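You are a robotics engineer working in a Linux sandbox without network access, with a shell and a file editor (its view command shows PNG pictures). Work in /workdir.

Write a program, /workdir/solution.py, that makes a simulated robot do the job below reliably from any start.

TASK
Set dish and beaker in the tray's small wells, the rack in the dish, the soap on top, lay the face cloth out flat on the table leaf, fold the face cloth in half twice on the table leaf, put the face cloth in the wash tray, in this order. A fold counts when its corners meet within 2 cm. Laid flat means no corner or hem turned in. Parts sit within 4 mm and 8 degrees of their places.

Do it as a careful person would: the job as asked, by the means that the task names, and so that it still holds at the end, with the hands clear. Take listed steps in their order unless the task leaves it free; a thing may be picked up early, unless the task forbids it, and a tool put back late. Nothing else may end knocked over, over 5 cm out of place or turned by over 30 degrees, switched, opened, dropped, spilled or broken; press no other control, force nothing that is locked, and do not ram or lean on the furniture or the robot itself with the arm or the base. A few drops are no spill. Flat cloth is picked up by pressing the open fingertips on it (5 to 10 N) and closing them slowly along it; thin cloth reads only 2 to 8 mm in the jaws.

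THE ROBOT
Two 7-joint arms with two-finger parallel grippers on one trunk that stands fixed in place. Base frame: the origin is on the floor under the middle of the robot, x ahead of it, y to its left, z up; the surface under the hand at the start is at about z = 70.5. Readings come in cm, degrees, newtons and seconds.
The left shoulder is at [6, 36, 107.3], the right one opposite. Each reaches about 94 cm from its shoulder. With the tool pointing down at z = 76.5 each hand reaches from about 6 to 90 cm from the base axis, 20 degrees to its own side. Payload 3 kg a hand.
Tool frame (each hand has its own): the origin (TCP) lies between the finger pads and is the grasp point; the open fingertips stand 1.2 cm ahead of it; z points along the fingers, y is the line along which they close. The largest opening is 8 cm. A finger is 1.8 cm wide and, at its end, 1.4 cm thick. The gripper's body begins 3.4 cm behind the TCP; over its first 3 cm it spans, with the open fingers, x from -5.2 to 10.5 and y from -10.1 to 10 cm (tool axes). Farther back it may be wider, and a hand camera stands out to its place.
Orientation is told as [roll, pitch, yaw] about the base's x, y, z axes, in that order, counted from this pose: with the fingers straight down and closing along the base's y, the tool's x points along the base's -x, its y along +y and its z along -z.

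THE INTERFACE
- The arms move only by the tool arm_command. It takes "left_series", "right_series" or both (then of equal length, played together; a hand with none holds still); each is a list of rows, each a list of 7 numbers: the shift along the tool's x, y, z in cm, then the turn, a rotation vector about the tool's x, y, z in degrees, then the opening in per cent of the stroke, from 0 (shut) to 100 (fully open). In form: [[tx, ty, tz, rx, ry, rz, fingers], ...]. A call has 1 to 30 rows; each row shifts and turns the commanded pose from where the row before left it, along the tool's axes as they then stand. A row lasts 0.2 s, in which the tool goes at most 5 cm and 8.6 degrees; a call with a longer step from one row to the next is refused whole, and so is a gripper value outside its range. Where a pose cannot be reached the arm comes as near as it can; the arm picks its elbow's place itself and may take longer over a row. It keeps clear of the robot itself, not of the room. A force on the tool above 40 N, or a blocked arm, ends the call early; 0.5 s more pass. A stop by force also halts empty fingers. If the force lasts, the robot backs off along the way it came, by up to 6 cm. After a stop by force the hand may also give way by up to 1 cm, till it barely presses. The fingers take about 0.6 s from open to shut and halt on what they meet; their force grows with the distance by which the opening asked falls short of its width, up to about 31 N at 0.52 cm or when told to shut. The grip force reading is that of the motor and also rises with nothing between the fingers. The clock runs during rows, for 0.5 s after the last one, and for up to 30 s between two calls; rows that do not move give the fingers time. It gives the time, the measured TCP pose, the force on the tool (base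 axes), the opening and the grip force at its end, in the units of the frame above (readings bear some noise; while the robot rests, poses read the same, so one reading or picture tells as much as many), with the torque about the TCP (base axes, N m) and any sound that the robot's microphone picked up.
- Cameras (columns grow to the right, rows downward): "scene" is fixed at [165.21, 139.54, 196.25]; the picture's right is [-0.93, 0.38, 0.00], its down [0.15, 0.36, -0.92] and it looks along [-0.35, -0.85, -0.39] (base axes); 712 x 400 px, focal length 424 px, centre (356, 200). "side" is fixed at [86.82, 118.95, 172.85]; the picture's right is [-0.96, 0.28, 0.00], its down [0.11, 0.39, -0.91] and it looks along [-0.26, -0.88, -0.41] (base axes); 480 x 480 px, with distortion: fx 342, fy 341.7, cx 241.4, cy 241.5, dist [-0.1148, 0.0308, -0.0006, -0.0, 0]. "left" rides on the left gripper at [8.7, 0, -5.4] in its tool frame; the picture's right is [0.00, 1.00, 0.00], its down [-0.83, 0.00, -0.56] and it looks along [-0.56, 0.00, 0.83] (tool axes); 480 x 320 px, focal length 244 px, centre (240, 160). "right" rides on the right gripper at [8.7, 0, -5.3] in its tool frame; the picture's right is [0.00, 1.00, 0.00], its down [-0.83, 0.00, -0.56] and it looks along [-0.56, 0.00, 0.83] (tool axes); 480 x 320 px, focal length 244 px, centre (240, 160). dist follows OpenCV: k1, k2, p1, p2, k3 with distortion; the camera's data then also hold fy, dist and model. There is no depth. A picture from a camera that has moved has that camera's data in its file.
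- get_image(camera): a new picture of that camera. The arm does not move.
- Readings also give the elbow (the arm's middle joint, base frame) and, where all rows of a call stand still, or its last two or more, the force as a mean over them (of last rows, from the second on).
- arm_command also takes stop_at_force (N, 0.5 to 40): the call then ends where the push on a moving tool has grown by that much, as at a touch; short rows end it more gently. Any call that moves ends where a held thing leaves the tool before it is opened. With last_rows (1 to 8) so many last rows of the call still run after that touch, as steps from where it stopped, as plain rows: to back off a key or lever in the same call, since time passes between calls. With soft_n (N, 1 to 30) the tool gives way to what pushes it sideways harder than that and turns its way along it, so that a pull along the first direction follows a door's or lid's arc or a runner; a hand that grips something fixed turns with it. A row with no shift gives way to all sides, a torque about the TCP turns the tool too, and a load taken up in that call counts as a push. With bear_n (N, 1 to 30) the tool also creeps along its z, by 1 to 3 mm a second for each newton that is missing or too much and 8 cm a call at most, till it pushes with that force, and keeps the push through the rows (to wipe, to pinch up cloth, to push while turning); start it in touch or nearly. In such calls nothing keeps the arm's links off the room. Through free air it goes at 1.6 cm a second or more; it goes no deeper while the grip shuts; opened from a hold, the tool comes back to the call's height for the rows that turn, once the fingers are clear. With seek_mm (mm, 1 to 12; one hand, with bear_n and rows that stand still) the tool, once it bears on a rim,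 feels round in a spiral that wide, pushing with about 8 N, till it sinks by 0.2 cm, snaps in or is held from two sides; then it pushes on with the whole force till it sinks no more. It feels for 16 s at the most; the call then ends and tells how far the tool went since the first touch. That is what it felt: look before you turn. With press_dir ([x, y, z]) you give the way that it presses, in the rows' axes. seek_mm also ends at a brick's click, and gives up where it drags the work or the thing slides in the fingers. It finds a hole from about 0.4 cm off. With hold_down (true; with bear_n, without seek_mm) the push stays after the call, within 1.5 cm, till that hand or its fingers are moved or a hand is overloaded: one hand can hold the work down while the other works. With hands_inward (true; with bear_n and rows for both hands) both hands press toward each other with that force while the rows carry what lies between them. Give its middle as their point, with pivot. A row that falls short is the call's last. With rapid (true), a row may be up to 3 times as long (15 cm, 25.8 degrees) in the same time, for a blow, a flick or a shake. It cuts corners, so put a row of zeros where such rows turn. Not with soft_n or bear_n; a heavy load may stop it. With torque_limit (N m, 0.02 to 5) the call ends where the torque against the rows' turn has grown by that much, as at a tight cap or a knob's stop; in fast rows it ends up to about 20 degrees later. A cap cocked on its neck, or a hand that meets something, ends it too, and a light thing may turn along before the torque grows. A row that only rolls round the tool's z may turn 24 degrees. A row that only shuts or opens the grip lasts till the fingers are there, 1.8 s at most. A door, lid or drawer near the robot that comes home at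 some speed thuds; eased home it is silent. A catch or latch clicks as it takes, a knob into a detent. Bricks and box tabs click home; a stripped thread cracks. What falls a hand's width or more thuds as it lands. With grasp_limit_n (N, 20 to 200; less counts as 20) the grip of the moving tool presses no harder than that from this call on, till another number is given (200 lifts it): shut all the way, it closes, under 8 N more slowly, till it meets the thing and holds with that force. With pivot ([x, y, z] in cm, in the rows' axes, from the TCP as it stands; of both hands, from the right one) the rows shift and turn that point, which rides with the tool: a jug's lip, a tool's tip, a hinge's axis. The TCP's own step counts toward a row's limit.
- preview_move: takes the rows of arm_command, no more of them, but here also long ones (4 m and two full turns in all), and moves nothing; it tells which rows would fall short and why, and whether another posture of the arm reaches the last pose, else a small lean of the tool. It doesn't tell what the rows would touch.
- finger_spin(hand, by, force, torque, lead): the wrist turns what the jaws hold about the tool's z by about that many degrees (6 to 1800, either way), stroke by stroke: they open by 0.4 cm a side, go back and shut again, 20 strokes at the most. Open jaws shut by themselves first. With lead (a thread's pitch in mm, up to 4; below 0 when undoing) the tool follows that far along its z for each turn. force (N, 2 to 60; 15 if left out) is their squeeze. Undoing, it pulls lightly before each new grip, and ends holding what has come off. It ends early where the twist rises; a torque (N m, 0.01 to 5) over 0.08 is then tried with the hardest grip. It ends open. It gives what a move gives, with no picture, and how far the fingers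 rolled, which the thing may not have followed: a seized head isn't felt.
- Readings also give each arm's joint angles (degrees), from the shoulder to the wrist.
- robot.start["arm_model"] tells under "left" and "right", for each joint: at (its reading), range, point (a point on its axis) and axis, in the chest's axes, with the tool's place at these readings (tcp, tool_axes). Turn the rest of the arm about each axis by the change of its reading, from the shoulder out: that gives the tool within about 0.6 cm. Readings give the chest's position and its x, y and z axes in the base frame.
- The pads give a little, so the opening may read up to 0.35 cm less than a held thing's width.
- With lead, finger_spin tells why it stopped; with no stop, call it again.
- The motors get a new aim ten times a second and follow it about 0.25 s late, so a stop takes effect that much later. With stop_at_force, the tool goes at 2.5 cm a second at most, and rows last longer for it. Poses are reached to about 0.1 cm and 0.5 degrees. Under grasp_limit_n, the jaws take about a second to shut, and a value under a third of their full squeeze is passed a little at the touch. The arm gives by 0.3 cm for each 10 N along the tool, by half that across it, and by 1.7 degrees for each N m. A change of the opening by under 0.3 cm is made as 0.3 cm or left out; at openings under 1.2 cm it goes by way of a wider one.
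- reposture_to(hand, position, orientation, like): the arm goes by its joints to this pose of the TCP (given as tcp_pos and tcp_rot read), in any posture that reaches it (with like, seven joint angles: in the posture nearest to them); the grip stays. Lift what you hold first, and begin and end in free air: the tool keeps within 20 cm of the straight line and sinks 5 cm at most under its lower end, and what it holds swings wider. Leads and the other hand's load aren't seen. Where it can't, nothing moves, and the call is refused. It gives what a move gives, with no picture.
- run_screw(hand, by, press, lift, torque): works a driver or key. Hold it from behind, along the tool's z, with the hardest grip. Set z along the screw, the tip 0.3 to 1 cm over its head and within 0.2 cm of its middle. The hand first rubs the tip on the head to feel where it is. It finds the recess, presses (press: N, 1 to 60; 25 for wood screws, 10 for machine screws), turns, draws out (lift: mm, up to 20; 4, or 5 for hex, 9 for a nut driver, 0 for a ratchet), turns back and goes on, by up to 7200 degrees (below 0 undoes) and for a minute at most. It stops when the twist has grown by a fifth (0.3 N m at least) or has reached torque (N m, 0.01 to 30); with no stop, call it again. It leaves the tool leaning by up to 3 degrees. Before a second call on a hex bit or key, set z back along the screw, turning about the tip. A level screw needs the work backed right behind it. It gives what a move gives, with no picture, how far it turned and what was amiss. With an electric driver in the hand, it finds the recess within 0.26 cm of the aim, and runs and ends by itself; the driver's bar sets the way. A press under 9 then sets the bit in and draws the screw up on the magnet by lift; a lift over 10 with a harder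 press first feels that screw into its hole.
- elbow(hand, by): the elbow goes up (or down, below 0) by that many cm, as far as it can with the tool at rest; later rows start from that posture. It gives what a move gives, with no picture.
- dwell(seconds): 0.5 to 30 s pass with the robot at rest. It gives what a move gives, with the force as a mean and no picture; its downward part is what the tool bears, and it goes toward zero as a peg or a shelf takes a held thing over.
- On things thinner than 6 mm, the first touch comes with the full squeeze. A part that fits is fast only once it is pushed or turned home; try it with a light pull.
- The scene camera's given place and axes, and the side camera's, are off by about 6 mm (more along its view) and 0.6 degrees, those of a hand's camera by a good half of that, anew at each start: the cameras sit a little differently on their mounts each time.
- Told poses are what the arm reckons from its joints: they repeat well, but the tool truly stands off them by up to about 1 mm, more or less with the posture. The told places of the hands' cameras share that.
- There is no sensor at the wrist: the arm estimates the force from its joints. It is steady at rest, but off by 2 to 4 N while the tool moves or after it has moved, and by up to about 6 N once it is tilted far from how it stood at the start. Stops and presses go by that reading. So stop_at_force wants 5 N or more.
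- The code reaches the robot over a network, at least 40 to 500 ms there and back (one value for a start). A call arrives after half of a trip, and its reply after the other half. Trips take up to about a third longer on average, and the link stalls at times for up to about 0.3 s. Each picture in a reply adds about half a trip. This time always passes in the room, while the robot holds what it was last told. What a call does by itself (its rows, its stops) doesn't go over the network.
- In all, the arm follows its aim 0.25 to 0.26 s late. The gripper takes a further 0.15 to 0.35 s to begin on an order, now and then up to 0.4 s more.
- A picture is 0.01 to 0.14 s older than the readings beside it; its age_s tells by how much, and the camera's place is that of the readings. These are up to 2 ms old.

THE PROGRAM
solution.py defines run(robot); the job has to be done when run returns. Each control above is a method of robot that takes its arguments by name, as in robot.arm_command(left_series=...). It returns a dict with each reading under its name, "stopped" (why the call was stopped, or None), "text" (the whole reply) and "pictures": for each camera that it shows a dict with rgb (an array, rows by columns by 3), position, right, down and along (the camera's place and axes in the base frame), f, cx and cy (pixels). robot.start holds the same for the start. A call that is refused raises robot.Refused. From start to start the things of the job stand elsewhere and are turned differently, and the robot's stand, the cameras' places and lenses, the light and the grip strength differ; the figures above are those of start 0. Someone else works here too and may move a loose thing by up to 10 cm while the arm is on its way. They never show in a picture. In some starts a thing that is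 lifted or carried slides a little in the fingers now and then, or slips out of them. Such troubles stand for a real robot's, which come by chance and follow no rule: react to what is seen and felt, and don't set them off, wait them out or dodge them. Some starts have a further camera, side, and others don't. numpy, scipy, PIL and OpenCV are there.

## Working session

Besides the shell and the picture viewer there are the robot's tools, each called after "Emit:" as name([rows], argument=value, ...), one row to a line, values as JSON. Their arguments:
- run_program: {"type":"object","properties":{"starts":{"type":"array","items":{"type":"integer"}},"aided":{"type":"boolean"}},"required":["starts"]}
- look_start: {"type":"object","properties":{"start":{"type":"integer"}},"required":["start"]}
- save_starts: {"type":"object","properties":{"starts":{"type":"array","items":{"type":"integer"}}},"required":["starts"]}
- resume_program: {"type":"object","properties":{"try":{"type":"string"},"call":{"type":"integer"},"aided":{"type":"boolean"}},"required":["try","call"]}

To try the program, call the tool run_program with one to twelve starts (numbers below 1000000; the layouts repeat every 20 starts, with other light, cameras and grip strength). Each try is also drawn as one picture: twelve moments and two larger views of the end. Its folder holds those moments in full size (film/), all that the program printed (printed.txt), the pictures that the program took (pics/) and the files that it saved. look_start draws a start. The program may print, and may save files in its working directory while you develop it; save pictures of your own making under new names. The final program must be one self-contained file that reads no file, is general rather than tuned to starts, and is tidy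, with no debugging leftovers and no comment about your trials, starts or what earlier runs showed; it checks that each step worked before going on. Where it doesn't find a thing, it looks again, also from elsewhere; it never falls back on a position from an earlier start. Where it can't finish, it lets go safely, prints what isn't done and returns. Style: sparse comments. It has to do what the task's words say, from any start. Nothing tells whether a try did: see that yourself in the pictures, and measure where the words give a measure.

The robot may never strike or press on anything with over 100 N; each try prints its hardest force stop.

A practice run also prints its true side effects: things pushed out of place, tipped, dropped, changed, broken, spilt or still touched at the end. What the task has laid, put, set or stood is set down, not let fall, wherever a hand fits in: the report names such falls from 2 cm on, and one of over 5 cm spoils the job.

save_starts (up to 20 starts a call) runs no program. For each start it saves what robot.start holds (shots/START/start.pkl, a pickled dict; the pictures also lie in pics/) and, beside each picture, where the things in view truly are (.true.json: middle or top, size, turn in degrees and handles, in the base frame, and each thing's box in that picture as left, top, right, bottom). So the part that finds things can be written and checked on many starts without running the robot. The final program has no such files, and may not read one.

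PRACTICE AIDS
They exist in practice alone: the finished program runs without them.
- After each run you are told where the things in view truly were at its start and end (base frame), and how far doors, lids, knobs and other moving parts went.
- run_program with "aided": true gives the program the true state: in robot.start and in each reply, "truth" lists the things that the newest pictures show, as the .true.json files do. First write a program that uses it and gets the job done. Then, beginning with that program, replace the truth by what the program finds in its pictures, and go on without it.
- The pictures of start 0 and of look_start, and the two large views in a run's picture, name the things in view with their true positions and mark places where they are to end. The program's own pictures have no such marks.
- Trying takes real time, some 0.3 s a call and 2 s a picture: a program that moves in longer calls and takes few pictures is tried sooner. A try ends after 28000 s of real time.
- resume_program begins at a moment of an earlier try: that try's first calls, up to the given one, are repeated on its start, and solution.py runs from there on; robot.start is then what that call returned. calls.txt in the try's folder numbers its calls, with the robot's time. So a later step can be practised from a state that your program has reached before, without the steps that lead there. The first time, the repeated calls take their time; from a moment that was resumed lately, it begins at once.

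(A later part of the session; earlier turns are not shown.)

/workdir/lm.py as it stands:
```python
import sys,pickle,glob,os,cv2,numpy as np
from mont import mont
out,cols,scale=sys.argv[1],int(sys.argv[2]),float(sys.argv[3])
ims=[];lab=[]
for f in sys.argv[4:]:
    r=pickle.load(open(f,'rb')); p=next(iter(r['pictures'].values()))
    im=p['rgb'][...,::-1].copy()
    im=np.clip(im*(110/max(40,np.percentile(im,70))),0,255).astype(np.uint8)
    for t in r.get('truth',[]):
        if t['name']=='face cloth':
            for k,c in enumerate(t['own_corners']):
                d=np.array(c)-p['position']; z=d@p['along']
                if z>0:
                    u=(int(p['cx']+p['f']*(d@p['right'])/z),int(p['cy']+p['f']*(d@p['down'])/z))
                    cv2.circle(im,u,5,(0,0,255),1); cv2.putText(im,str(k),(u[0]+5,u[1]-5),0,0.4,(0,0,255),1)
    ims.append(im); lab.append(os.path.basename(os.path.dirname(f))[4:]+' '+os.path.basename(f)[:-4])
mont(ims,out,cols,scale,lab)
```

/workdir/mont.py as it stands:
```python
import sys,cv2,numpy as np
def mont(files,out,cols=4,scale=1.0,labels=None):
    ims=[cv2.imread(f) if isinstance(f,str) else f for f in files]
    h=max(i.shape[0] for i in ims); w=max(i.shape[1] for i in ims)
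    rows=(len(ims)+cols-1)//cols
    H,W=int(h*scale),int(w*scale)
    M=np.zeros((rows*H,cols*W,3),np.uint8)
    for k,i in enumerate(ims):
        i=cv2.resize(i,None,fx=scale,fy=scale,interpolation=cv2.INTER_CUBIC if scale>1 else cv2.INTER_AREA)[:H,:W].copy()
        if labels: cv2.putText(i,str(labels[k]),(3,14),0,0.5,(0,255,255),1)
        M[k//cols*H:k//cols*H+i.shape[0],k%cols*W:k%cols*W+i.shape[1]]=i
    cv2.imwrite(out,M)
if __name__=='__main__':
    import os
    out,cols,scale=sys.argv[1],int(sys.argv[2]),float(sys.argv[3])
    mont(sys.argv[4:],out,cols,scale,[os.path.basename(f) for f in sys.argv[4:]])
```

Emit:
run_program(starts=[10,17], aided=true)

```text
start 10: the program ran to its end; ended at 46 s after 29 calls; force stops 0; side effects: none; picture: runs/004_start10/film.png
truly, at the start (base frame, cm): soap dish middle [59.3, 7.7, 71.7], turned -97.0 degrees; soap rack middle [50.9, 6.6, 71.3], turned -71.0 degrees; bar of soap middle [50.3, -4.7, 71.6], turned -112.0 degrees; beaker middle [48.8, -14.1, 74.5], turned 90.0 degrees; face cloth middle [36.6, 1.0, 72.6], its own corners [[31.8, 13.5, 70.8], [29.0, 1.4, 71.0], [37.9, -11.0, 70.8], [36.8, 12.7, 72.7]], 32% lying open; table leaf top [45.5, -19.5, 70.5], turned -90.0 degrees; wash tray top [40.5, 26.5, 71.1], turned -90.0 degrees; wash tray middle [44.5, 26.5, 71.5], turned -90.0 degrees; cotton wipe middle [74.0, -23.3, 70.7], its own corners [[69.9, -28.3, 70.6], [76.4, -29.0, 70.8], [78.0, -18.3, 70.6], [71.5, -17.6, 70.7]], 100% lying open; cotton wipe middle [77.6, -35.3, 72.6], its own corners [[78.0, -39.6, 72.4], [81.3, -33.8, 72.4], [81.4, -33.5, 72.6], [78.2, -39.3, 72.7]], 57% lying open; cotton wipe middle [77.2, -35.1, 72.1], its own corners [[76.7, -30.9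, 72.1], [73.5, -36.7, 72.0], [73.4, -36.9, 72.2], [76.6, -31.1, 72.4]], 57% lying open
truly, at the end (base frame, cm): soap dish middle [59.3, 7.7, 71.7], turned -97.0 degrees; soap rack middle [50.9, 6.6, 71.3], turned -71.0 degrees; bar of soap middle [50.3, -4.7, 71.6], turned -112.0 degrees; beaker middle [48.8, -14.1, 74.5], turned 90.0 degrees; face cloth middle [36.6, 1.0, 72.6], its own corners [[31.8, 13.5, 70.8], [29.0, 1.4, 71.0], [37.9, -11.0, 70.8], [36.8, 12.7, 72.7]], 32% lying open; table leaf top [45.5, -19.5, 70.5], turned -90.0 degrees; wash tray top [40.5, 26.5, 71.1], turned -90.0 degrees; cotton wipe middle [74.0, -23.3, 70.7], its own corners [[69.9, -28.3, 70.6], [76.4, -29.0, 70.8], [78.0, -18.3, 70.6], [71.5, -17.6, 70.7]], 100% lying open; cotton wipe middle [77.6, -35.3, 72.6], its own corners [[78.0, -39.6, 72.4], [81.3, -33.8, 72.4], [81.4, -33.5, 72.6], [78.2, -39.3, 72.7]], 57% lying open; cotton wipe middle [77.2, -35.1, 72.1], its own corners [[76.7, -30.9, 72.1], [73.5, -36.7, 72.0], [73.4, -36.9, 72.2], [76.6, -31.1, 72.4]], 57% lying open; cotton wipe middle [77.5, -35.4, 71.5], its own corners [[78.1, -39.6, 71.4], [81.2, -33.8, 71.3], [81.3, -33.6, 71.6], [78.2, -39.4, 71.6]], 57% lying open; cotton wipe middle [77.2, -35.2, 71.0], its own corners [[76.7, -31.0, 70.9], [73.5, -36.8, 70.8], [73.4, -37.0, 71.1], [76.6, -31.2, 71.1]], 57% lying open; cotton wipe middle [72.0, -52.5, 73.1], its own corners [[71.8, -56.7, 72.9], [75.9, -51.5, 72.9], [76.0, -51.3, 73.4], [72.0, -56.5, 73.2]], 58% lying open; cotton wipe middle [71.7, -52.3, 72.6], its own corners [[71.8, -48.1, 72.5], [67.7, -53.2, 72.5], [67.6, -53.5, 72.8], [71.7, -48.3, 72.8]], 58% lying open; small drawer middle [79.2, -36.2, 71.9], turned -119.0 degrees; cotton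 wipe middle [72.0, -52.5, 72.0], its own corners [[71.8, -56.8, 71.8], [75.9, -51.6, 71.8], [76.0, -51.4, 72.1], [72.0, -56.5, 72.1]], 58% lying open
real 82.31543207168579 clock 46.2

start 17: the program ran to its end; ended at 44 s after 29 calls; force stops 0; side effects: none; picture: runs/004_start17/film.png
truly, at the start (base frame, cm): soap dish middle [63.6, 13.9, 71.7], turned -79.0 degrees; soap rack middle [55.4, -6.8, 71.3], turned -66.0 degrees; bar of soap middle [55.0, 10.8, 71.6], turned -87.0 degrees; beaker middle [53.4, 19.1, 74.5], turned -94.0 degrees; face cloth middle [39.9, 5.1, 72.4], its own corners [[37.0, 15.7, 70.8], [32.0, 6.1, 70.8], [43.0, -9.4, 70.8], [41.7, 15.4, 73.7]], 35% lying open; table leaf top [50.5, -9.5, 70.5], turned -90.0 degrees; wash tray top [45.5, 36.5, 71.1], turned -90.0 degrees; wash tray middle [49.5, 36.5, 71.5], turned -90.0 degrees; cotton wipe middle [79.0, -13.3, 70.7], its own corners [[74.9, -18.3, 70.6], [81.4, -18.9, 70.8], [83.1, -8.2, 70.6], [76.5, -7.6, 70.7]], 100% lying open; cotton wipe middle [82.6, -25.3, 72.6], its own corners [[83.1, -29.5, 72.4], [86.3, -23.8, 72.4], [86.4, -23.5, 72.6], [83.2, -29.3, 72.7]], 57% lying open; cotton wipe middle [82.2, -25.1, 72.1], its own corners [[81.7, -20.9, 72.1], [78.5, -26.6, 72.0], [78.5, -26.9, 72.2], [81.6, -21.1, 72.4]], 57% lying open; cotton wipe middle [82.5, -25.4, 71.5], its own corners [[83.1, -29.6, 71.4], [86.3, -23.8, 71.3], [86.3, -23.6, 71.6], [83.2, -29.4, 71.6]], 57% lying open; cotton wipe middle [82.2, -25.2, 71.0], its own corners [[81.7, -21.0, 70.9], [78.5, -26.8, 70.8], [78.4, -27.0, 71.1], [81.6, -21.2, 71.1]], 57% lying open; small drawer middle [84.2, -26.2, 71.9], turned -119.0 degrees; cotton wipe middle [81.9, -34.8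, 73.1], its own corners [[81.9, -39.0, 72.9], [85.7, -33.7, 72.9], [85.9, -33.5, 73.2], [82.1, -38.8, 73.2]], 57% lying open; cotton wipe middle [81.6, -34.6, 72.6], its own corners [[81.6, -30.4, 72.6], [77.8, -35.7, 72.4], [77.6, -36.0, 72.7], [81.5, -30.6, 72.9]], 58% lying open
truly, at the end (base frame, cm): soap dish middle [63.6, 13.9, 71.7], turned -79.0 degrees; soap rack middle [55.4, -6.8, 71.3], turned -66.0 degrees; bar of soap middle [55.0, 10.8, 71.6], turned -87.0 degrees; beaker middle [53.4, 19.1, 74.5], turned -94.0 degrees; face cloth middle [39.9, 5.1, 72.4], its own corners [[37.0, 15.7, 70.8], [32.0, 6.1, 70.8], [43.0, -9.4, 70.8], [41.7, 15.4, 73.7]], 35% lying open; table leaf top [50.5, -9.5, 70.5], turned -90.0 degrees; wash tray top [45.5, 36.5, 71.1], turned -90.0 degrees; wash tray middle [49.5, 36.5, 71.5], turned -90.0 degrees
real 80.41761231422424 clock 44.3
```

```bash
cd /workdir; python3 lm.py v/a.png 4 1 runs/004_start10/L*.pkl;  python3 - <<'E'
import pickle,glob,cv2,numpy as np
from mont import mont
ims=[]
for f in sorted(glob.glob('runs/004_start10/L*.pkl'))[7:]+sorted(glob.glob('runs/004_start17/L*.pkl'))[7:12]:
    r=pickle.load(open(f,'rb')); im=r['pictures']['left']['rgb'][...,::-1]
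    im=np.clip(im*(150/max(40,np.percentile(im,70))),0,255).astype(np.uint8)
    ims.append(im[70:190,180:300])
mont(ims,'v/b.png',4,4)
E
```

```text
(no output)
```

View /workdir/v/a.png

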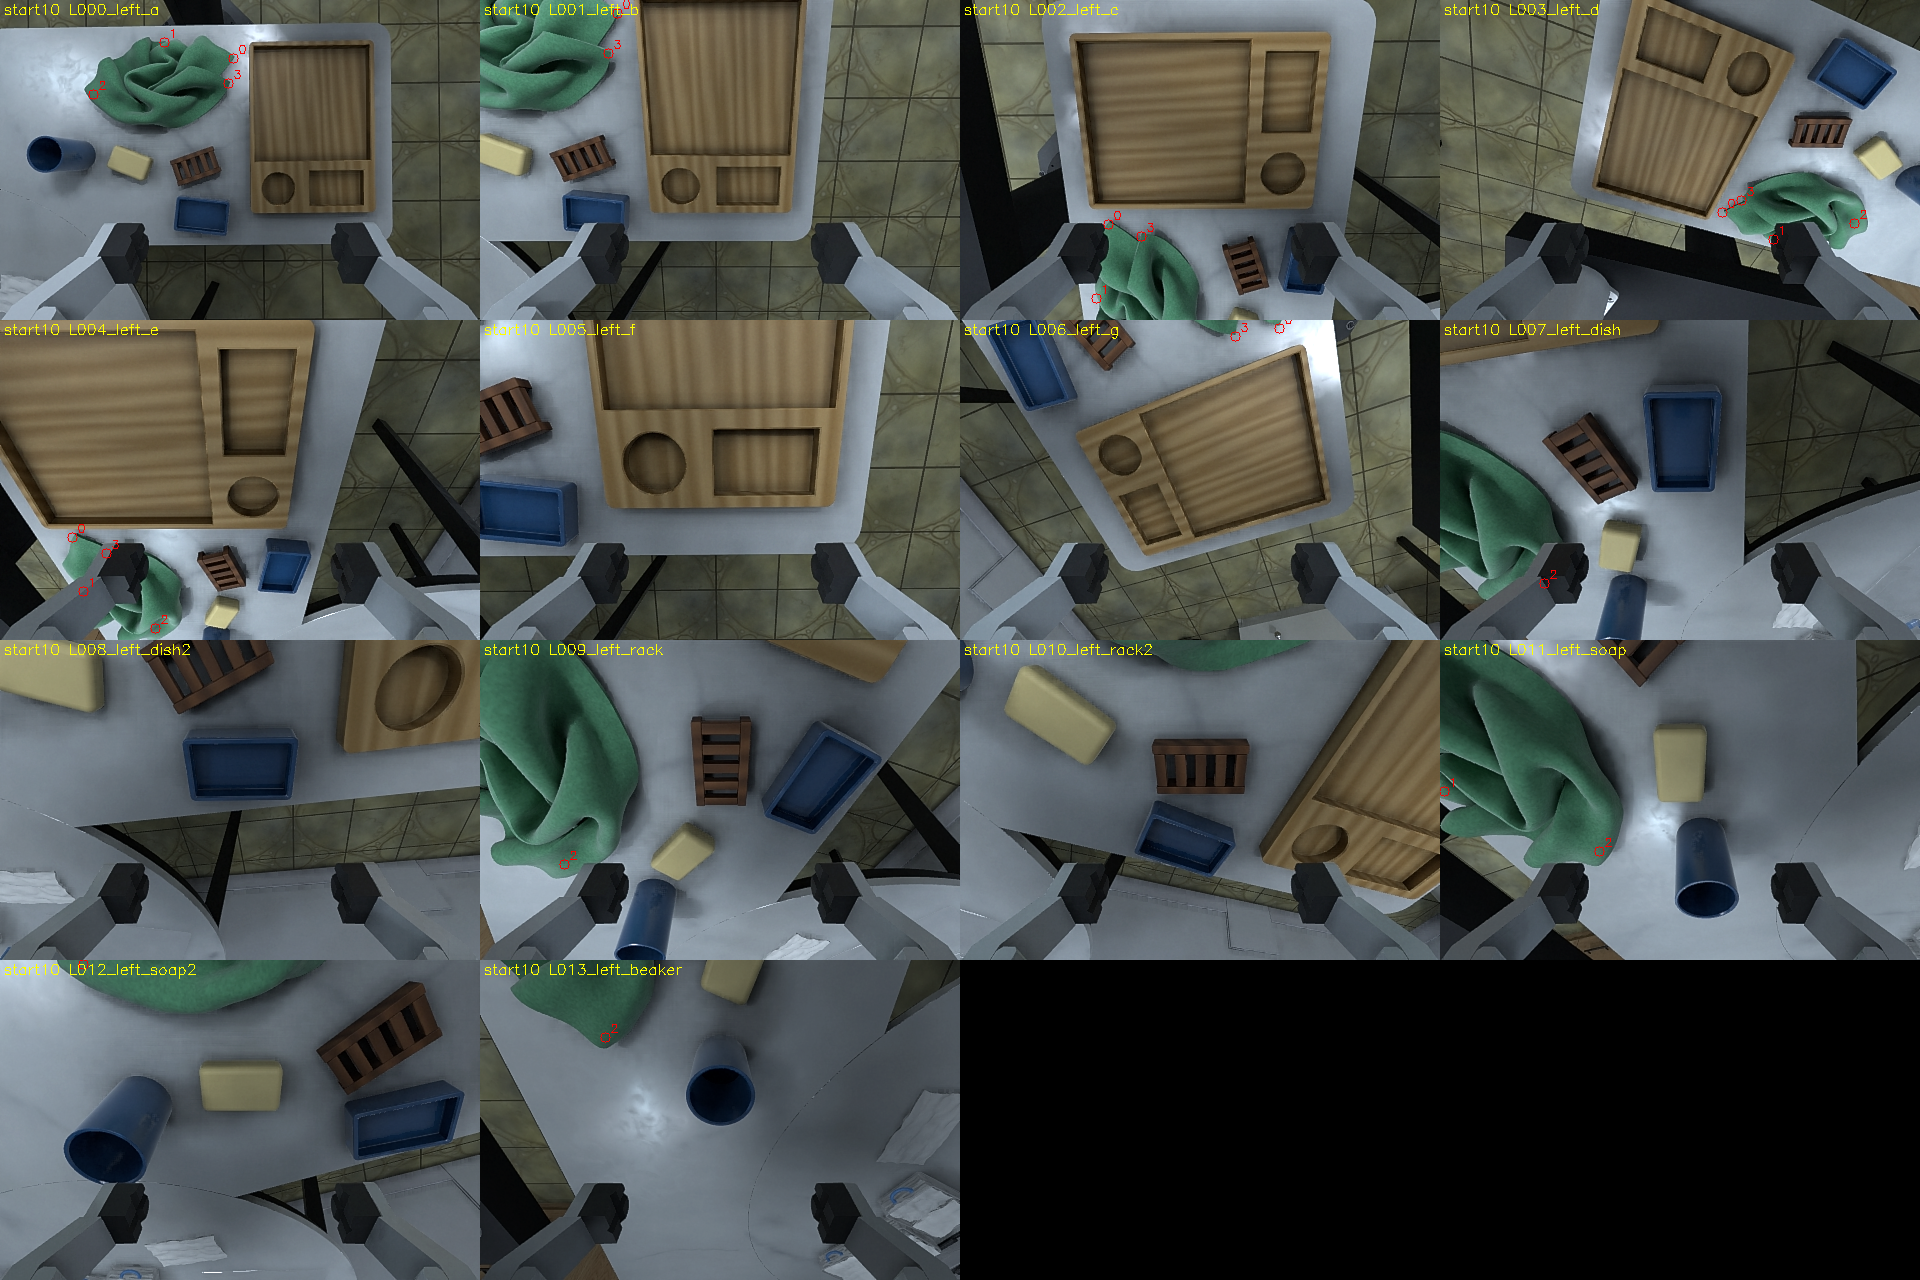

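View /workdir/v/b.png

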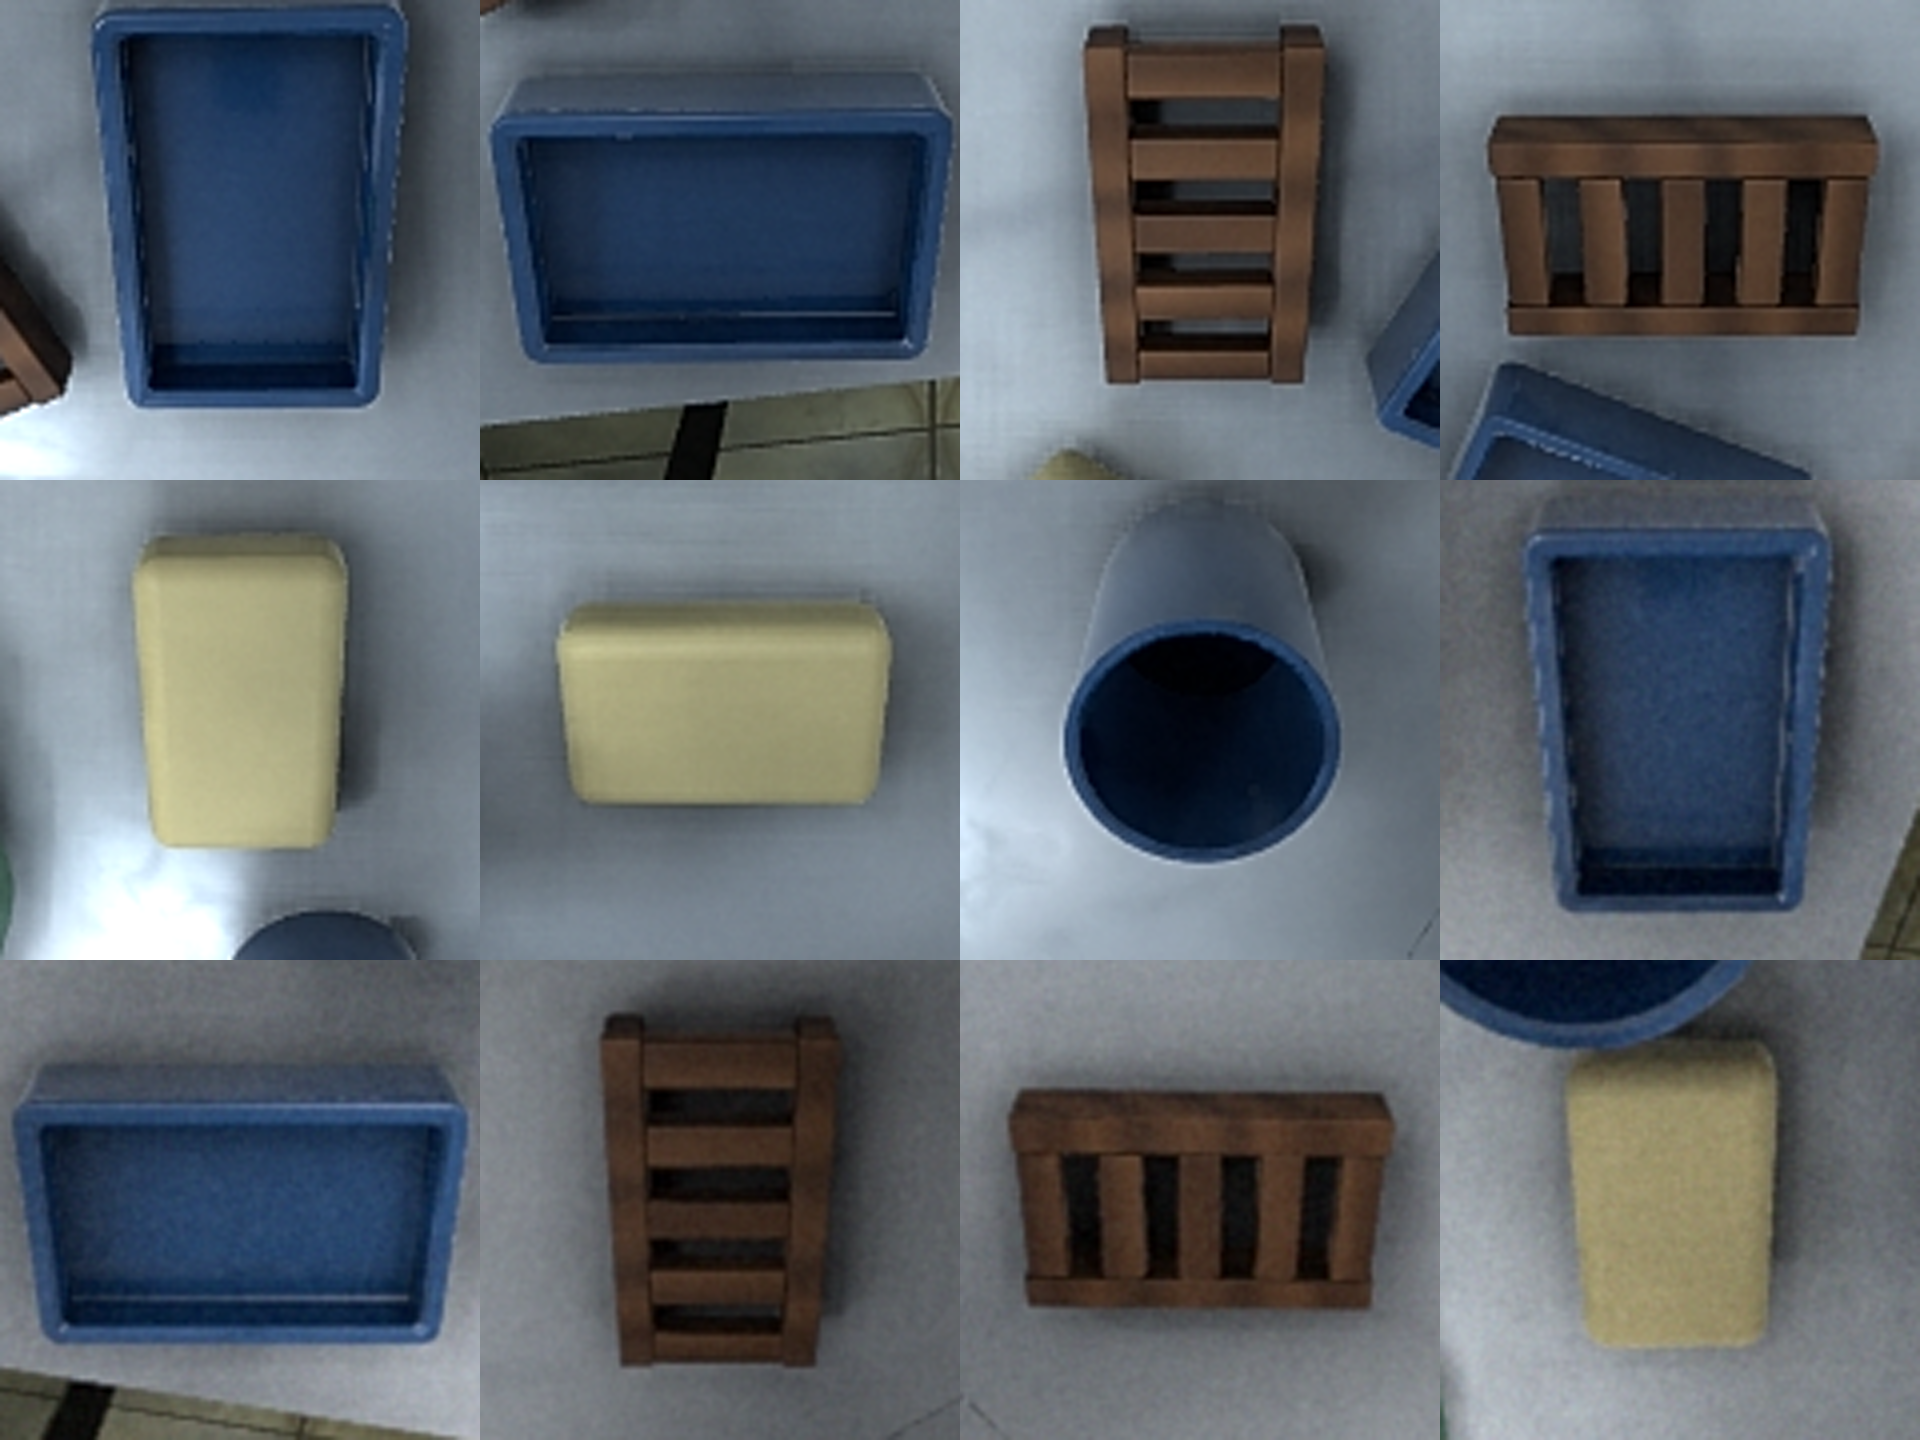

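```bash
cd /workdir; cat > cstat.py <<'E'
import pickle,json,glob,numpy as np,cv2
def white(rgb):
    im=cv2.blur(rgb.astype(np.float32),(5,5))[::3,::3].reshape(-1,3)+1
    l=np.log(im); ch=np.c_[l[:,0]-l[:,1],l[:,2]-l[:,1]]
    ok=im[:,1]>np.percentile(im[:,1],35)
    c=np.zeros(2)
    for rad in(.3,.15,.08,.05):
        m=ok&(np.linalg.norm(ch-c,axis=1)<rad); c=np.median(ch[m],0)
    return np.median(im[m,1])*np.exp([c[0],0,c[1]]),m.mean()
res={}
for s in range(20):
    st=pickle.load(open(f'shots/{s}/start.pkl','rb'))
    for h in('left','right'):
        p=st['pictures'][h]; w,fr=white(p['rgb'])
        im=cv2.GaussianBlur(p['rgb'].astype(np.float32),(0,0),1.5)/w
        o=[]
        for t in json.load(open(f'shots/{s}/pics/000_{h}.true.json'))['things']:
            if 'centre' not in t or t['name'] in('cotton wipe','small drawer'): continue
            c=np.array(t['centre'],float); 
            if 'foot_top_z' in t: c[2]=t['foot_top_z'][1]
            if t['name']=='wash tray': c[0]+=5
            d=c-p['position']; z=d@p['along']; u,v=int(240+p['f']*(d@p['right'])/z),int(160+p['f']*(d@p['down'])/z)
            if 5<u<475 and 5<v<225:
                q=im[v-1:v+2,u-1:u+2].mean((0,1))
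                res.setdefault(t['name'],[]).append([np.log(q[0]/q[1]),np.log(q[2]/q[1]),q.mean()])
        if h=='left':
            q=np.median(im[150:200,420:470].reshape(-1,3),0); res.setdefault('floor',[]).append([np.log(q[0]/q[1]),np.log(q[2]/q[1]),q.mean()])
        print(s,h,w.round(),round(fr,2),end=' | ')
    print()
for k,v in res.items():
    v=np.array(v); print(k,len(v),np.percentile(v,[0,10,50,90,100],axis=0).T.round(2).tolist())
E
python3 cstat.py
```

```text
0 left [75. 78. 79.] 0.35 | 0 right [112. 116. 119.] 0.61 | 
1 left [89. 90. 93.] 0.37 | 1 right [109.  95.  90.] 0.64 | 
2 left [87. 87. 88.] 0.46 | 2 right [107. 112. 115.] 0.64 | 
3 left [ 98. 105. 104.] 0.39 | 3 right [110. 120. 126.] 0.61 | 
4 left [93. 97. 95.] 0.43 | 4 right [112. 116. 111.] 0.64 | 
5 left [ 93.  99. 104.] 0.47 | 5 right [ 91.  97. 101.] 0.63 | 
6 left [92. 95. 96.] 0.36 | 6 right [108. 114. 118.] 0.64 | 
7 left [116. 114. 113.] 0.38 | 7 right [138. 142. 142.] 0.61 | 
8 left [103. 100.  99.] 0.43 | 8 right [161. 154. 153.] 0.62 | 
9 left [ 93.  99. 107.] 0.37 | 9 right [111. 116. 123.] 0.59 | 
10 left [ 95. 103. 111.] 0.47 | 10 right [ 94. 100. 106.] 0.63 | 
11 left [85. 87. 91.] 0.38 | 11 right [105. 106. 109.] 0.63 | 
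12 left [ 91.  98. 101.] 0.36 | 12 right [106. 114. 119.] 0.64 | 
13 left [ 99. 107. 112.] 0.47 | 13 right [126. 139. 149.] 0.63 | 
14 left [112. 116. 117.] 0.44 | 14 right [132. 145. 150.] 0.62 | 
15 left [75. 77. 75.] 0.44 | 15 right [116. 122. 122.] 0.63 | 
16 left [90. 94. 93.] 0.43 | 16 right [120. 122. 118.] 0.63 | 
17 left [ 96.  99. 103.] 0.39 | 17 right [111. 112. 115.] 0.64 | 
18 left [128. 130. 137.] 0.43 | 18 right [140. 142. 149.] 0.62 | 
19 left [112. 121. 126.] 0.36 | 19 right [118. 128. 138.] 0.59 | 
soap dish 33 [[-0.71, -0.6, -0.48, -0.4, -0.36], [0.35, 0.36, 0.39, 0.44, 0.48], [0.26, 0.3, 0.43, 0.51, 0.57]]
bar of soap 30 [[0.09, 0.1, 0.11, 0.12, 0.12], [-0.38, -0.37, -0.36, -0.34, -0.34], [0.81, 0.86, 1.03, 1.25, 1.43]]
beaker 23 [[-1.43, -1.4, -1.23, -0.83, -0.25], [0.3, 0.53, 0.71, 0.92, 0.99], [0.06, 0.07, 0.11, 0.21, 0.26]]
face cloth 12 [[-0.54, -0.48, -0.42, -0.35, -0.35], [-0.34, -0.3, -0.27, -0.23, -0.22], [0.29, 0.33, 0.59, 0.65, 0.8]]
wash tray 19 [[0.23, 0.24, 0.26, 0.29, 0.31], [-0.61, -0.56, -0.48, -0.41, -0.38], [0.37, 0.4, 0.5, 0.61, 0.65]]
floor 20 [[0.05, 0.05, 0.05, 0.06, 0.06], [-0.31, -0.3, -0.29, -0.27, -0.26], [0.48, 0.5, 0.55, 0.58, 0.59]]
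soap rack 28 [[-0.16, 0.32, 0.39, 0.42, 0.61], [-0.43, -0.36, -0.31, -0.22, 0.3], [0.11, 0.27, 0.34, 0.46, 0.56]]
```

```bash
cd /workdir; cat > src/00_head.py <<'E'
"""Set up the wash tray: seat the small parts, then spread, fold and stow the face cloth.

Lengths are in cm and angles in degrees, in the robot's base frame.
"""
from collections import namedtuple
from itertools import product

import cv2
import numpy as np
from scipy import ndimage
from scipy.optimize import least_squares
from scipy.spatial.transform import Rotation

TABLE = 70.5
HANDS = ("left", "right")
SIDE = {"left": 1.0, "right": -1.0}
OTHER = {"left": "right", "right": "left"}
UP = np.array([0.0, 0.0, 1.0])

STROKE = 8.0
TIP = 1.25
CAMERA_AT = np.array([8.7, 0.0, -5.35])
CAMERA_ALONG = np.array([-0.562, 0.0, 0.827])
CAMERA_DOWN = np.array([-0.827, 0.0, -0.562])
NADIR_PITCH = 34.0

Shape = namedtuple("Shape", "name colour length width height corner bevel glossy")
TRAY = Shape("tray", "tan", 29.0, 21.0, 2.0, 1.1, 0.1, False)
DISH = Shape("dish", "blue", 9.0, 5.8, 2.4, 0.5, 0.1, True)
BEAKER = Shape("beaker", "blue", 5.4, 5.4, 8.0, 2.7, 0.05, True)
RACK = Shape("rack", "brown", 7.8, 4.6, 1.6, 0.15, 0.08, False)
SOAP = Shape("soap", "yellow", 6.8, 4.2, 2.2, 0.5, 0.4, False)

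# Hue (angle of log B/G against log R/G), its tolerance, and the least saturation.
COLOURS = {
    "blue": (143, 32, 0.22),
    "green": (-147, 30, 0.2),
    "yellow": (-73, 14, 0.2),
    "tan": (-61, 13, 0.28),
    "brown": (-36, 18, 0.24),
}


class Failed(Exception):
    """A step that could not be completed."""


def unit(v):
    v = np.asarray(v, float)
    return v / max(np.linalg.norm(v), 1e-9)


def dist(a, b):
    return float(np.linalg.norm(np.asarray(a)[:2] - np.asarray(b)[:2]))


def heading(v):
    return float(np.degrees(np.arctan2(v[1], v[0])))


def direction(angle):
    return np.array([np.cos(np.radians(angle)), np.sin(np.radians(angle))])


def across(v):
    return np.array([-v[1], v[0]])


def wrap(angle, period=360.0):
    return (angle + period / 2) % period - period / 2


def at(xy, z):
    return np.array([xy[0], xy[1], z], float)


def turn(axis, angle):
    return Rotation.from_rotvec(unit(axis) * np.radians(angle)).as_matrix()


def tool_axes(yaw=0.0, pitch=0.0, roll=0.0):
    angles = Rotation.from_euler("xyz", [roll, pitch, yaw], degrees=True)
    return angles.as_matrix() @ np.diag([-1.0, 1.0, -1.0])


class Pose:
    """Where a rigid thing is: the middle of its underside, and its axes."""

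    def __init__(self, foot, axes):
        self.foot = np.array(foot, float)
        self.axes = turn(UP, axes) if np.isscalar(axes) else axes

    @property
    def yaw(self):
        return heading(self.axes[:, 0])

    @property
    def tilt(self):
        return float(np.degrees(np.arccos(np.clip(self.axes[2, 2], -1, 1))))

    def point(self, local):
        return self.foot + np.asarray(local, float) @ self.axes.T

    def nudged(self, delta):
        spin = Rotation.from_rotvec(np.radians(delta[3:])).as_matrix()
        return Pose(self.point(delta[:3]), self.axes @ spin)


E
cat > src/10_vision.py <<'E'
# ---------------------------------------------------------------- pictures

def balanced(rgb):
    """The picture scaled so that the grey table reads (1, 1, 1)."""
    image = rgb.astype(np.float32)
    coarse = cv2.blur(image, (5, 5))[::3, ::3].reshape(-1, 3) + 1
    chroma = np.log(coarse[:, [0, 2]] / coarse[:, [1]])
    bright = coarse[:, 1] > np.percentile(coarse[:, 1], 30)
    cast, grey = np.zeros(2), bright
    for radius in (0.25, 0.15, 0.08, 0.05):
        near = bright & (np.linalg.norm(chroma - cast, axis=1) < radius)
        if near.sum() > 50:
            cast, grey = np.median(chroma[near], axis=0), near
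    white = np.median(coarse[grey, 1]) * np.exp([cast[0], 0, cast[1]])
    return image / white.astype(np.float32)


def sample(image, uv):
    """Bilinear samples of an image at an array of (column, row) points."""
    grid = uv.reshape(uv.shape[0], -1, 2).astype(np.float32)
    values = cv2.remap(image, grid, None, cv2.INTER_LINEAR)
    return values.reshape(uv.shape[:-1] + image.shape[2:])


class View:
    """A hand camera's picture. `mount` is that camera's shared, calibrated correction."""

    def __init__(self, picture, mount, gap):
        self.mount = mount
        self.told_place = np.array(picture["position"], float)
        told = np.array([picture["right"], picture["down"], picture["along"]], float).T
        self.told_axes = Rotation.from_matrix(told).as_matrix()
        self.focal = picture["f"]
        self.centre = np.array([picture["cx"], picture["cy"]]) - 0.5
        self.image = balanced(picture["rgb"])
        self.smooth = cv2.GaussianBlur(self.image, (0, 0), 0.9) + 0.02
        red, green, blue = np.log(self.smooth).transpose(2, 0, 1)
        self.hue = np.degrees(np.arctan2(blue - green, red - green))
        self.saturation = np.hypot(blue - green, red - green)
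        rows, columns = np.indices(self.hue.shape)
        fingers = (rows > self.centre[1] + 56) & (abs(columns - self.centre[0]) > 12.5 * gap - 18)
        self.clear = (~fingers).astype(np.float32)
        self.clear[:2] = self.clear[-2:] = self.clear[:, :2] = self.clear[:, -2:] = 0
        self.maps = {}

    def frame(self):
        spin = Rotation.from_rotvec(np.radians(self.mount[3:])).as_matrix()
        return self.told_place + self.told_axes @ self.mount[:3], self.told_axes @ spin

    @property
    def place(self):
        return self.frame()[0]

    def project(self, points):
        place, axes = self.frame()
        local = (np.asarray(points, float) - place) @ axes
        return self.centre + self.focal * local[..., :2] / np.maximum(local[..., 2:], 0.5)

    def colour(self, name):
        """How much each pixel has the named colour, from 0 to 1."""
        if name not in self.maps:
            hue, tolerance, least = COLOURS[name]
            fit = np.clip(2.0 - 1.5 * abs(wrap(self.hue - hue)) / tolerance, 0, 1)
            fit *= np.clip(2.0 * self.saturation / least - 1.5, 0, 1)
            if name == "yellow":
                fit *= np.clip((self.smooth[..., 0] - 0.55) * 6, 0, 1)
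            self.maps[name] = fit.astype(np.float32)
        return self.maps[name]

    def grey(self):
        return np.clip(2.5 - self.saturation / 0.08, 0, 1).astype(np.float32)


class Grid:
    """A top view of a patch of the table: rows run along x, columns along y."""

    def __init__(self, low, high, step):
        self.low, self.step = np.array(low[:2], float), step
        shape = np.ceil((np.array(high[:2]) - self.low) / step).astype(int) + 1
        self.xy = self.low + step * np.indices(shape).transpose(1, 2, 0)

    def cell(self, xy):
        return (np.asarray(xy)[..., :2] - self.low) / self.step

    def pixels(self, view, z):
        return view.project(np.dstack([self.xy, np.full(self.xy.shape[:2], z)]))

    def merge(self, views, z, channel):
        """Mean of a channel over the views at height z, and how many views see each cell."""
        total = count = 0.0
        for view in views:
            uv = self.pixels(view, z)
            seen = sample(view.clear, uv)
            total, count = total + seen * sample(channel(view), uv), count + seen
        return total / np.maximum(count, 1e-3), count


# ---------------------------------------------------------------- rigid things

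def outline(shape):
    """Points round the shape's plan, set in by its bevel, and their outward normals."""
    radius = shape.corner - shape.bevel
    half = np.array([shape.length, shape.width]) / 2 - shape.corner
    if half.max() < 0.01:
        normals = direction(np.arange(0, 360, 6.0)).T
        return radius * normals, normals
    points, normals = [], []
    for k, sign in product((0, 1), (1, -1)):
        normal = sign * np.eye(2)[k]
        reach = half[1 - k] - 0.15
        for s in np.linspace(-reach, reach, int(np.clip(7 * reach, 12, 36))):
            points.append(normal * (half[k] + radius) + s * np.eye(2)[1 - k])
            normals.append(normal)
    return np.array(points), np.array(normals)


def visible_edge(view, shape, pose):
    """The outline as this view sees it, in the thing's own axes, with image normals."""
    plan, normals = outline(shape)
    eye = (view.place - pose.foot) @ pose.axes
    wall_shows = ((eye[:2] - plan) * normals).sum(axis=1) > shape.bevel
    z = np.where(wall_shows & (not shape.glossy), shape.bevel, shape.height - shape.bevel)
    local = np.c_[plan, z]
    uv = view.project(pose.point(local))
    along = view.project(pose.point(local + 0.05 * np.c_[across(normals.T).T, 0 * z])) - uv
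    outward = across(along.T).T / np.maximum(np.linalg.norm(along, axis=1, keepdims=True), 1e-9)
    rim = view.project(pose.point(local + 0.05 * np.c_[normals, 0 * z])) - uv
    outward *= np.sign((outward * rim).sum(axis=1, keepdims=True))
    bulge = view.focal * shape.bevel / np.linalg.norm(eye - local, axis=1)
    return local, outward, bulge[:, None] * outward


def match_edge(view, shape, pose, reach):
    """Find the thing's edge within `reach` pixels of where the pose puts it."""
    local, outward, bulge = visible_edge(view, shape, pose)
    uv = view.project(pose.point(local)) + bulge
    steps = np.arange(-reach - 3, reach + 3.1, 0.5)
    line = uv[:, None] + steps[:, None] * outward[:, None]
    aside = across(outward.T).T[:, None]
    profile = sum(sample(view.image, line + k * aside) for k in (-1, 0, 1)) / 3
    profile = ndimage.gaussian_filter1d(profile, 1.2, axis=1)
    warmth = (profile[..., 0] - profile[..., 2]) * (-1 if shape.colour == "blue" else 1)
    own, clear = sample(view.colour(shape.colour), line), sample(view.clear, line)
    slope = np.linalg.norm(profile[:, 7:-5] - profile[:, 5:-7], axis=2)
    slope += 2 * np.clip(warmth[:, 5:-7] - warmth[:, 7:-5], -0.02, None)
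    inside = np.maximum(own[:, :-12], own[:, 2:-10])
    outside = np.maximum(1 - own[:, 12:], np.clip(8 * (warmth[:, 2:-10] - warmth[:, 10:-2]), 0, 1))
    score = slope * (inside > 0.4) * (outside > 0.6) * (warmth[:, 2:-10] > warmth[:, 10:-2] + 0.015)
    rows, best = np.arange(len(uv)), score[:, 1:-1].argmax(axis=1) + 1
    before, peak, after = (slope[rows, best + k] for k in (-1, 0, 1))
    shift = np.clip((after - before) / np.maximum(2 * (2 * peak - before - after), 1e-6), -1, 1)
    offset = steps[6:-6][best] + 0.5 * shift
    seen = clear[:, len(steps) // 2] > 0.99
    found = seen & (score[rows, best] > 0.05) & (clear[rows, best + 6] > 0.99)
    target = uv + offset[:, None] * outward - bulge
    return local[found], outward[found], target[found], offset[found], int(seen.sum())


def fit(pairs, poses, free=(0, 1, 5), mounts=(), reaches=(7, 4, 2.5), spread=None):
    """Fit poses (by shape) and camera mounts to the edges seen in (view, shape) pairs."""
    shapes, free = list(poses), list(free)
    spread = np.array([3, 3, 3, 20, 20, 20] if spread is None else spread, float)

    def apply(x):
        for k, mount in enumerate(mounts):
            mount[:] = x[len(shapes) * len(free) + 6 * k:][:6]
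        moved = {}
        for k, shape in enumerate(shapes):
            delta = np.zeros(6)
            delta[free] = x[k * len(free):][:len(free)]
            moved[shape] = poses[shape].nudged(delta)
        return moved

    def residuals(x, matches):
        now = apply(x)
        misses = [((view.project(now[shape].point(local)) - target) * outward).sum(axis=1)
                  for view, shape, (local, outward, target, _, _) in matches]
        return np.concatenate(misses + [x / scale])

    scale = np.concatenate([spread[free]] * len(shapes) + [np.full(6, 0.3)] * len(mounts))
    x = np.concatenate([np.zeros(len(shapes) * len(free))] + [m.copy() for m in mounts])
    for reach in reaches:
        now = apply(x)
        matches = [(view, shape, match_edge(view, shape, now[shape], reach)) for view, shape in pairs]
        for softness in (reach / 2, reach / 6):
            x = least_squares(residuals, x, args=(matches,), loss="cauchy", f_scale=softness,
                              x_scale=scale, max_nfev=8).x
    return apply(x)


def support(views, shape, pose, within=1.3):
    """The share of the outline in view that lies on a matching edge, and the share in view."""
    matches = [match_edge(view, shape, pose, 3) for view in views]
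    seen = sum(m[4] for m in matches)
    hits = sum(int((abs(m[3]) < within).sum()) for m in matches)
    return hits / max(seen, 1), max(m[4] for m in matches) / len(outline(shape)[0])


def footprint(shape, yaw, xy, margin=0.0):
    """Which of the offsets xy lie within the shape's plan, grown by a margin."""
    local = np.stack([xy @ direction(yaw), xy @ direction(yaw + 90)], axis=-1)
    half = np.array([shape.length, shape.width]) / 2 - shape.corner
    return np.linalg.norm(np.maximum(abs(local) - half, 0), axis=-1) < shape.corner + margin


def candidates(views, shape, low, high, base, count=3):
    """Likely poses on a level at height `base`, from a top view of the thing's colour."""
    step = 0.8 if shape is TRAY else 0.3
    size = int((np.hypot(shape.length, shape.width) / 2 + 1.5) / step)
    grid = Grid(np.array(low[:2]) - size * step, np.array(high[:2]) + size * step, step)
    top = base + shape.height
    colour, seen = grid.merge(views, top, lambda v: v.colour(shape.colour))
    if shape.colour == "blue":
        dark, _ = grid.merge(views, top, lambda v: v.colour("blue") * (v.saturation > 0.85))
        colour = (colour + dark) / 2 if shape is BEAKER else colour - 0.3 * dark
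    colour = (colour * (seen > 0.5)).astype(np.float32)
    offsets = step * (np.indices((2 * size + 1,) * 2).transpose(1, 2, 0) - size)
    yaws = [0] if shape is BEAKER else range(0, 180, 10)
    scores = []
    for yaw in yaws:
        body = footprint(shape, yaw, offsets)
        ring = footprint(shape, yaw, offsets, 1.4) & ~body
        kernel = body / body.sum() - 0.7 * ring / ring.sum()
        scores.append(cv2.filter2D(colour, -1, kernel.astype(np.float32)))
    scores = np.array(scores)
    scores[:, :size] = scores[:, -size:] = scores[:, :, :size] = scores[:, :, -size:] = -1
    found = []
    while len(found) < count and scores.max() > 0.2:
        k, i, j = np.unravel_index(scores.argmax(), scores.shape)
        found.append((scores[k, i, j], Pose(at(grid.xy[i, j], base), float(yaws[k]))))
        scores[:, np.linalg.norm(grid.xy - grid.xy[i, j], axis=2) < 0.45 * shape.width] = -1
    return found


def detect(views, shape, low, high, base=TABLE, least=0.5, within=1.3):
    """The thing's pose within a box of the table, or None."""
    best, best_score = None, 0.0
    for likeness, guess in candidates(views, shape, low, high, base):
        pose = fit([(view, shape) for view in views], {shape: guess}, reaches=(9, 5, 3))[shape]
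        share, shown = support(views, shape, pose, within)
        if share >= least and shown > 0.5 and share + likeness > best_score:
            best, best_score = pose, share + likeness
    return best


E
cat > dev.py <<'E'
import pickle,glob,json,time,numpy as np,cv2
exec(open('src/00_head.py').read()); exec(open('src/10_vision.py').read())
from mont import mont
def load(f,mount):
    r=pickle.load(open(f,'rb')); h=next(iter(r['pictures']))
    v=View(r['pictures'][h],mount,r['last'][h+'_finger_gap']); v.r=r; v.f=f
    return v
NAMES={TRAY:'wash tray',DISH:'soap dish',RACK:'soap rack',SOAP:'bar of soap',BEAKER:'beaker'}
def truth(s):
    out={}
    for f in glob.glob(f'shots/{s%20}/pics/*.true.json'):
        for t in json.load(open(f))['things']:
            for sh,n in NAMES.items():
                if t['name']==n and 'centre' in t: out[sh]=Pose(at(t['centre'],70.5),t['yaw']+(90. if sh is TRAY else 0.))
    return out
def show(v,poses,k=2):
    im=cv2.resize(np.clip(v.image[...,::-1]*130,0,255).astype(np.uint8),None,fx=k,fy=k,interpolation=cv2.INTER_CUBIC)
    for sh,p in poses.items():
        if p is None: continue
        l,o,b=visible_edge(v,sh,p)
        for u in v.project(p.point(l))+b: cv2.circle(im,tuple(np.clip(np.round((u+.5)*k-.5),-99,9999).astype(int).tolist()),0,(0,0,255),-1)
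        l,o,t,off,n=match_edge(v,sh,p,3)
        for u,e in zip(t,off):
            if abs(e)>1.3: cv2.circle(im,tuple(np.round((u+.5)*k-.5).astype(int).tolist()),1,(0,255,255),-1)
    return im
E
cat > t1.py <<'E'
from dev import *
for s in(10,17):
    m=np.zeros(6); V=[load(f,m) for f in sorted(glob.glob(f'runs/004_start{s}/L*.pkl'))]; T=truth(s)
    t=time.time(); tr=detect(V[:1],TRAY,(20,0),(80,50),within=3); print(tr.foot,tr.yaw,time.time()-t)
    for sel in ([0,1,2,3,4,5,6],[0,2,3],[0,2,6],[0,2,5,6]):
        m[:]=0; t=time.time()
        P=fit([(V[i],TRAY) for i in sel],{TRAY:tr},mounts=[m],reaches=(10,5,3,2))
        print(sel,P[TRAY].foot.round(3),round(P[TRAY].yaw,2),m.round(2),support(V[:7],TRAY,P[TRAY]),round(time.time()-t,2))
    m[:]=0;P=fit([(V[i],TRAY) for i in range(7)],{TRAY:tr},mounts=[m],reaches=(10,5,3,2))
    for sh,idx in((DISH,(0,7,8)),(RACK,(0,9,10)),(SOAP,(0,11,12)),(BEAKER,(0,13))):
        for i in idx:
            t=time.time();p=detect([V[i]],sh,T[sh].foot-12,T[sh].foot+12)
            print(sh.name,i,None if p is None else ((p.foot-T[sh].foot).round(2),round(wrap(p.yaw-T[sh].yaw,180),1),np.round(support([V[i]],sh,p),2)),round(time.time()-t,2))
            if p is not None: P[sh]=p
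    if s==10: mont([show(V[i],P) for i in(0,5,7,9)],'v/a.png',2)
    g=Grid(P[TRAY].foot[:2]+[3,-12],P[TRAY].foot[:2]+[16,12],0.025)
    ims=[np.clip(sample(V[i].image,g.pixels(V[i],72.5))[...,::-1]*200,0,255).astype(np.uint8) for i in(5,4)]
    for im in ims:
        for x in range(0,13): cv2.line(im,(0,x*40),(10,x*40),(0,255,255))
        for x in range(0,25): cv2.line(im,(x*40,0),(x*40,10),(0,255,255))
    mont(ims,f'v/w{s}.png',2)
E
python3 t1.py
```

```text
[44.0453672  26.70083552 70.5       ] 0.44857976449978354 0.06632161140441895
[0, 1, 2, 3, 4, 5, 6] [44.432 26.556 70.5  ] 0.09 [ 0.08  0.49 -0.21  0.15 -0.33  0.19] (1.0, 1.0) 0.13
[0, 2, 3] [44.422 26.561 70.5  ] 0.12 [ 0.09  0.53 -0.2   0.21 -0.36  0.18] (1.0, 1.0) 0.07
[0, 2, 6] [44.415 26.552 70.5  ] 0.44 [ 0.13  0.41 -0.24 -0.01 -0.37 -0.14] (1.0, 1.0) 0.07
[0, 2, 5, 6] [44.423 26.548 70.5  ] 0.32 [ 0.18  0.42 -0.23  0.01 -0.46 -0.03] (1.0, 1.0) 0.08
dish 0 (array([-0.01,  0.1 ,  0.  ]), 0.4, array([0.96, 1.  ])) 0.06
dish 7 (array([0.04, 0.18, 0.  ]), 0.4, array([1., 1.])) 0.06
dish 8 (array([-0.09,  0.1 ,  0.  ]), 0.5, array([0.9, 1. ])) 0.07
rack 0 (array([0.  , 0.09, 0.  ]), -0.0, array([0.95, 1.  ])) 0.06
rack 9 (array([0.02, 0.18, 0.  ]), -0.0, array([0.87, 1.  ])) 0.06
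rack 10 (array([-0.  ,  0.03,  0.  ]), -0.1, array([0.78, 1.  ])) 0.06
soap 0 (array([-0.06,  0.14,  0.  ]), 0.4, array([0.69, 1.  ])) 0.07
soap 11 (array([0.03, 0.11, 0.  ]), 0.2, array([0.79, 1.  ])) 0.06
soap 12 (array([-0.02,  0.15,  0.  ]), 0.5, array([0.68, 1.  ])) 0.07
beaker 0 (array([0.06, 0.21, 0.  ]), 90.0, array([0.82, 1.  ])) 0.03
beaker 13 (array([0.08, 0.22, 0.  ]), 80.8, array([1., 1.])) 0.04
[49.77330532 36.12058981 70.5       ] 0.034079252979660524 0.06890726089477539
[0, 1, 2, 3, 4, 5, 6] [49.56  36.517 70.5  ] 0.21 [ 0.05  0.04 -0.42 -0.02  0.2  -0.22] (1.0, 1.0) 0.13
[0, 2, 3] [49.576 36.497 70.5  ] 0.17 [ 0.16  0.1  -0.41  0.05  0.05 -0.2 ] (0.9896551724137931, 1.0) 0.06
[0, 2, 6] [49.55  36.539 70.5  ] 0.21 [ 0.06  0.01 -0.44 -0.03  0.18 -0.21] (0.9942528735632183, 1.0) 0.06
[0, 2, 5, 6] [49.548 36.527 70.5  ] 0.24 [ 0.07  0.04 -0.43  0.    0.17 -0.25] (0.9988505747126437, 1.0) 0.08
dish 0 (array([0.17, 0.07, 0.  ]), 0.2, array([1.  , 0.89])) 0.06
dish 7 (array([0.05, 0.06, 0.  ]), 0.2, array([0.96, 1.  ])) 0.06
dish 8 (array([0.07, 0.03, 0.  ]), 0.6, array([0.98, 1.  ])) 0.07
rack 0 (array([0.23, 0.13, 0.  ]), -0.2, array([0.63, 1.  ])) 0.07
rack 9 (array([0.05, 0.14, 0.  ]), -0.3, array([0.87, 1.  ])) 0.06
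rack 10 (array([0.03, 0.06, 0.  ]), -0.2, array([0.87, 1.  ])) 0.06
soap 0 (array([0.09, 0.07, 0.  ]), -0.2, array([0.81, 1.  ])) 0.06
soap 11 (array([ 0.06, -0.44,  0.  ]), 0.5, array([0.74, 1.  ])) 0.06
soap 12 (array([0.05, 0.04, 0.  ]), 0.4, array([0.71, 1.  ])) 0.06
beaker 0 (array([0.12, 0.1 , 0.  ]), -76.7, array([0.8, 1. ])) 0.04
beaker 13 (array([0.05, 0.11, 0.  ]), -77.8, array([1., 1.])) 0.04
```

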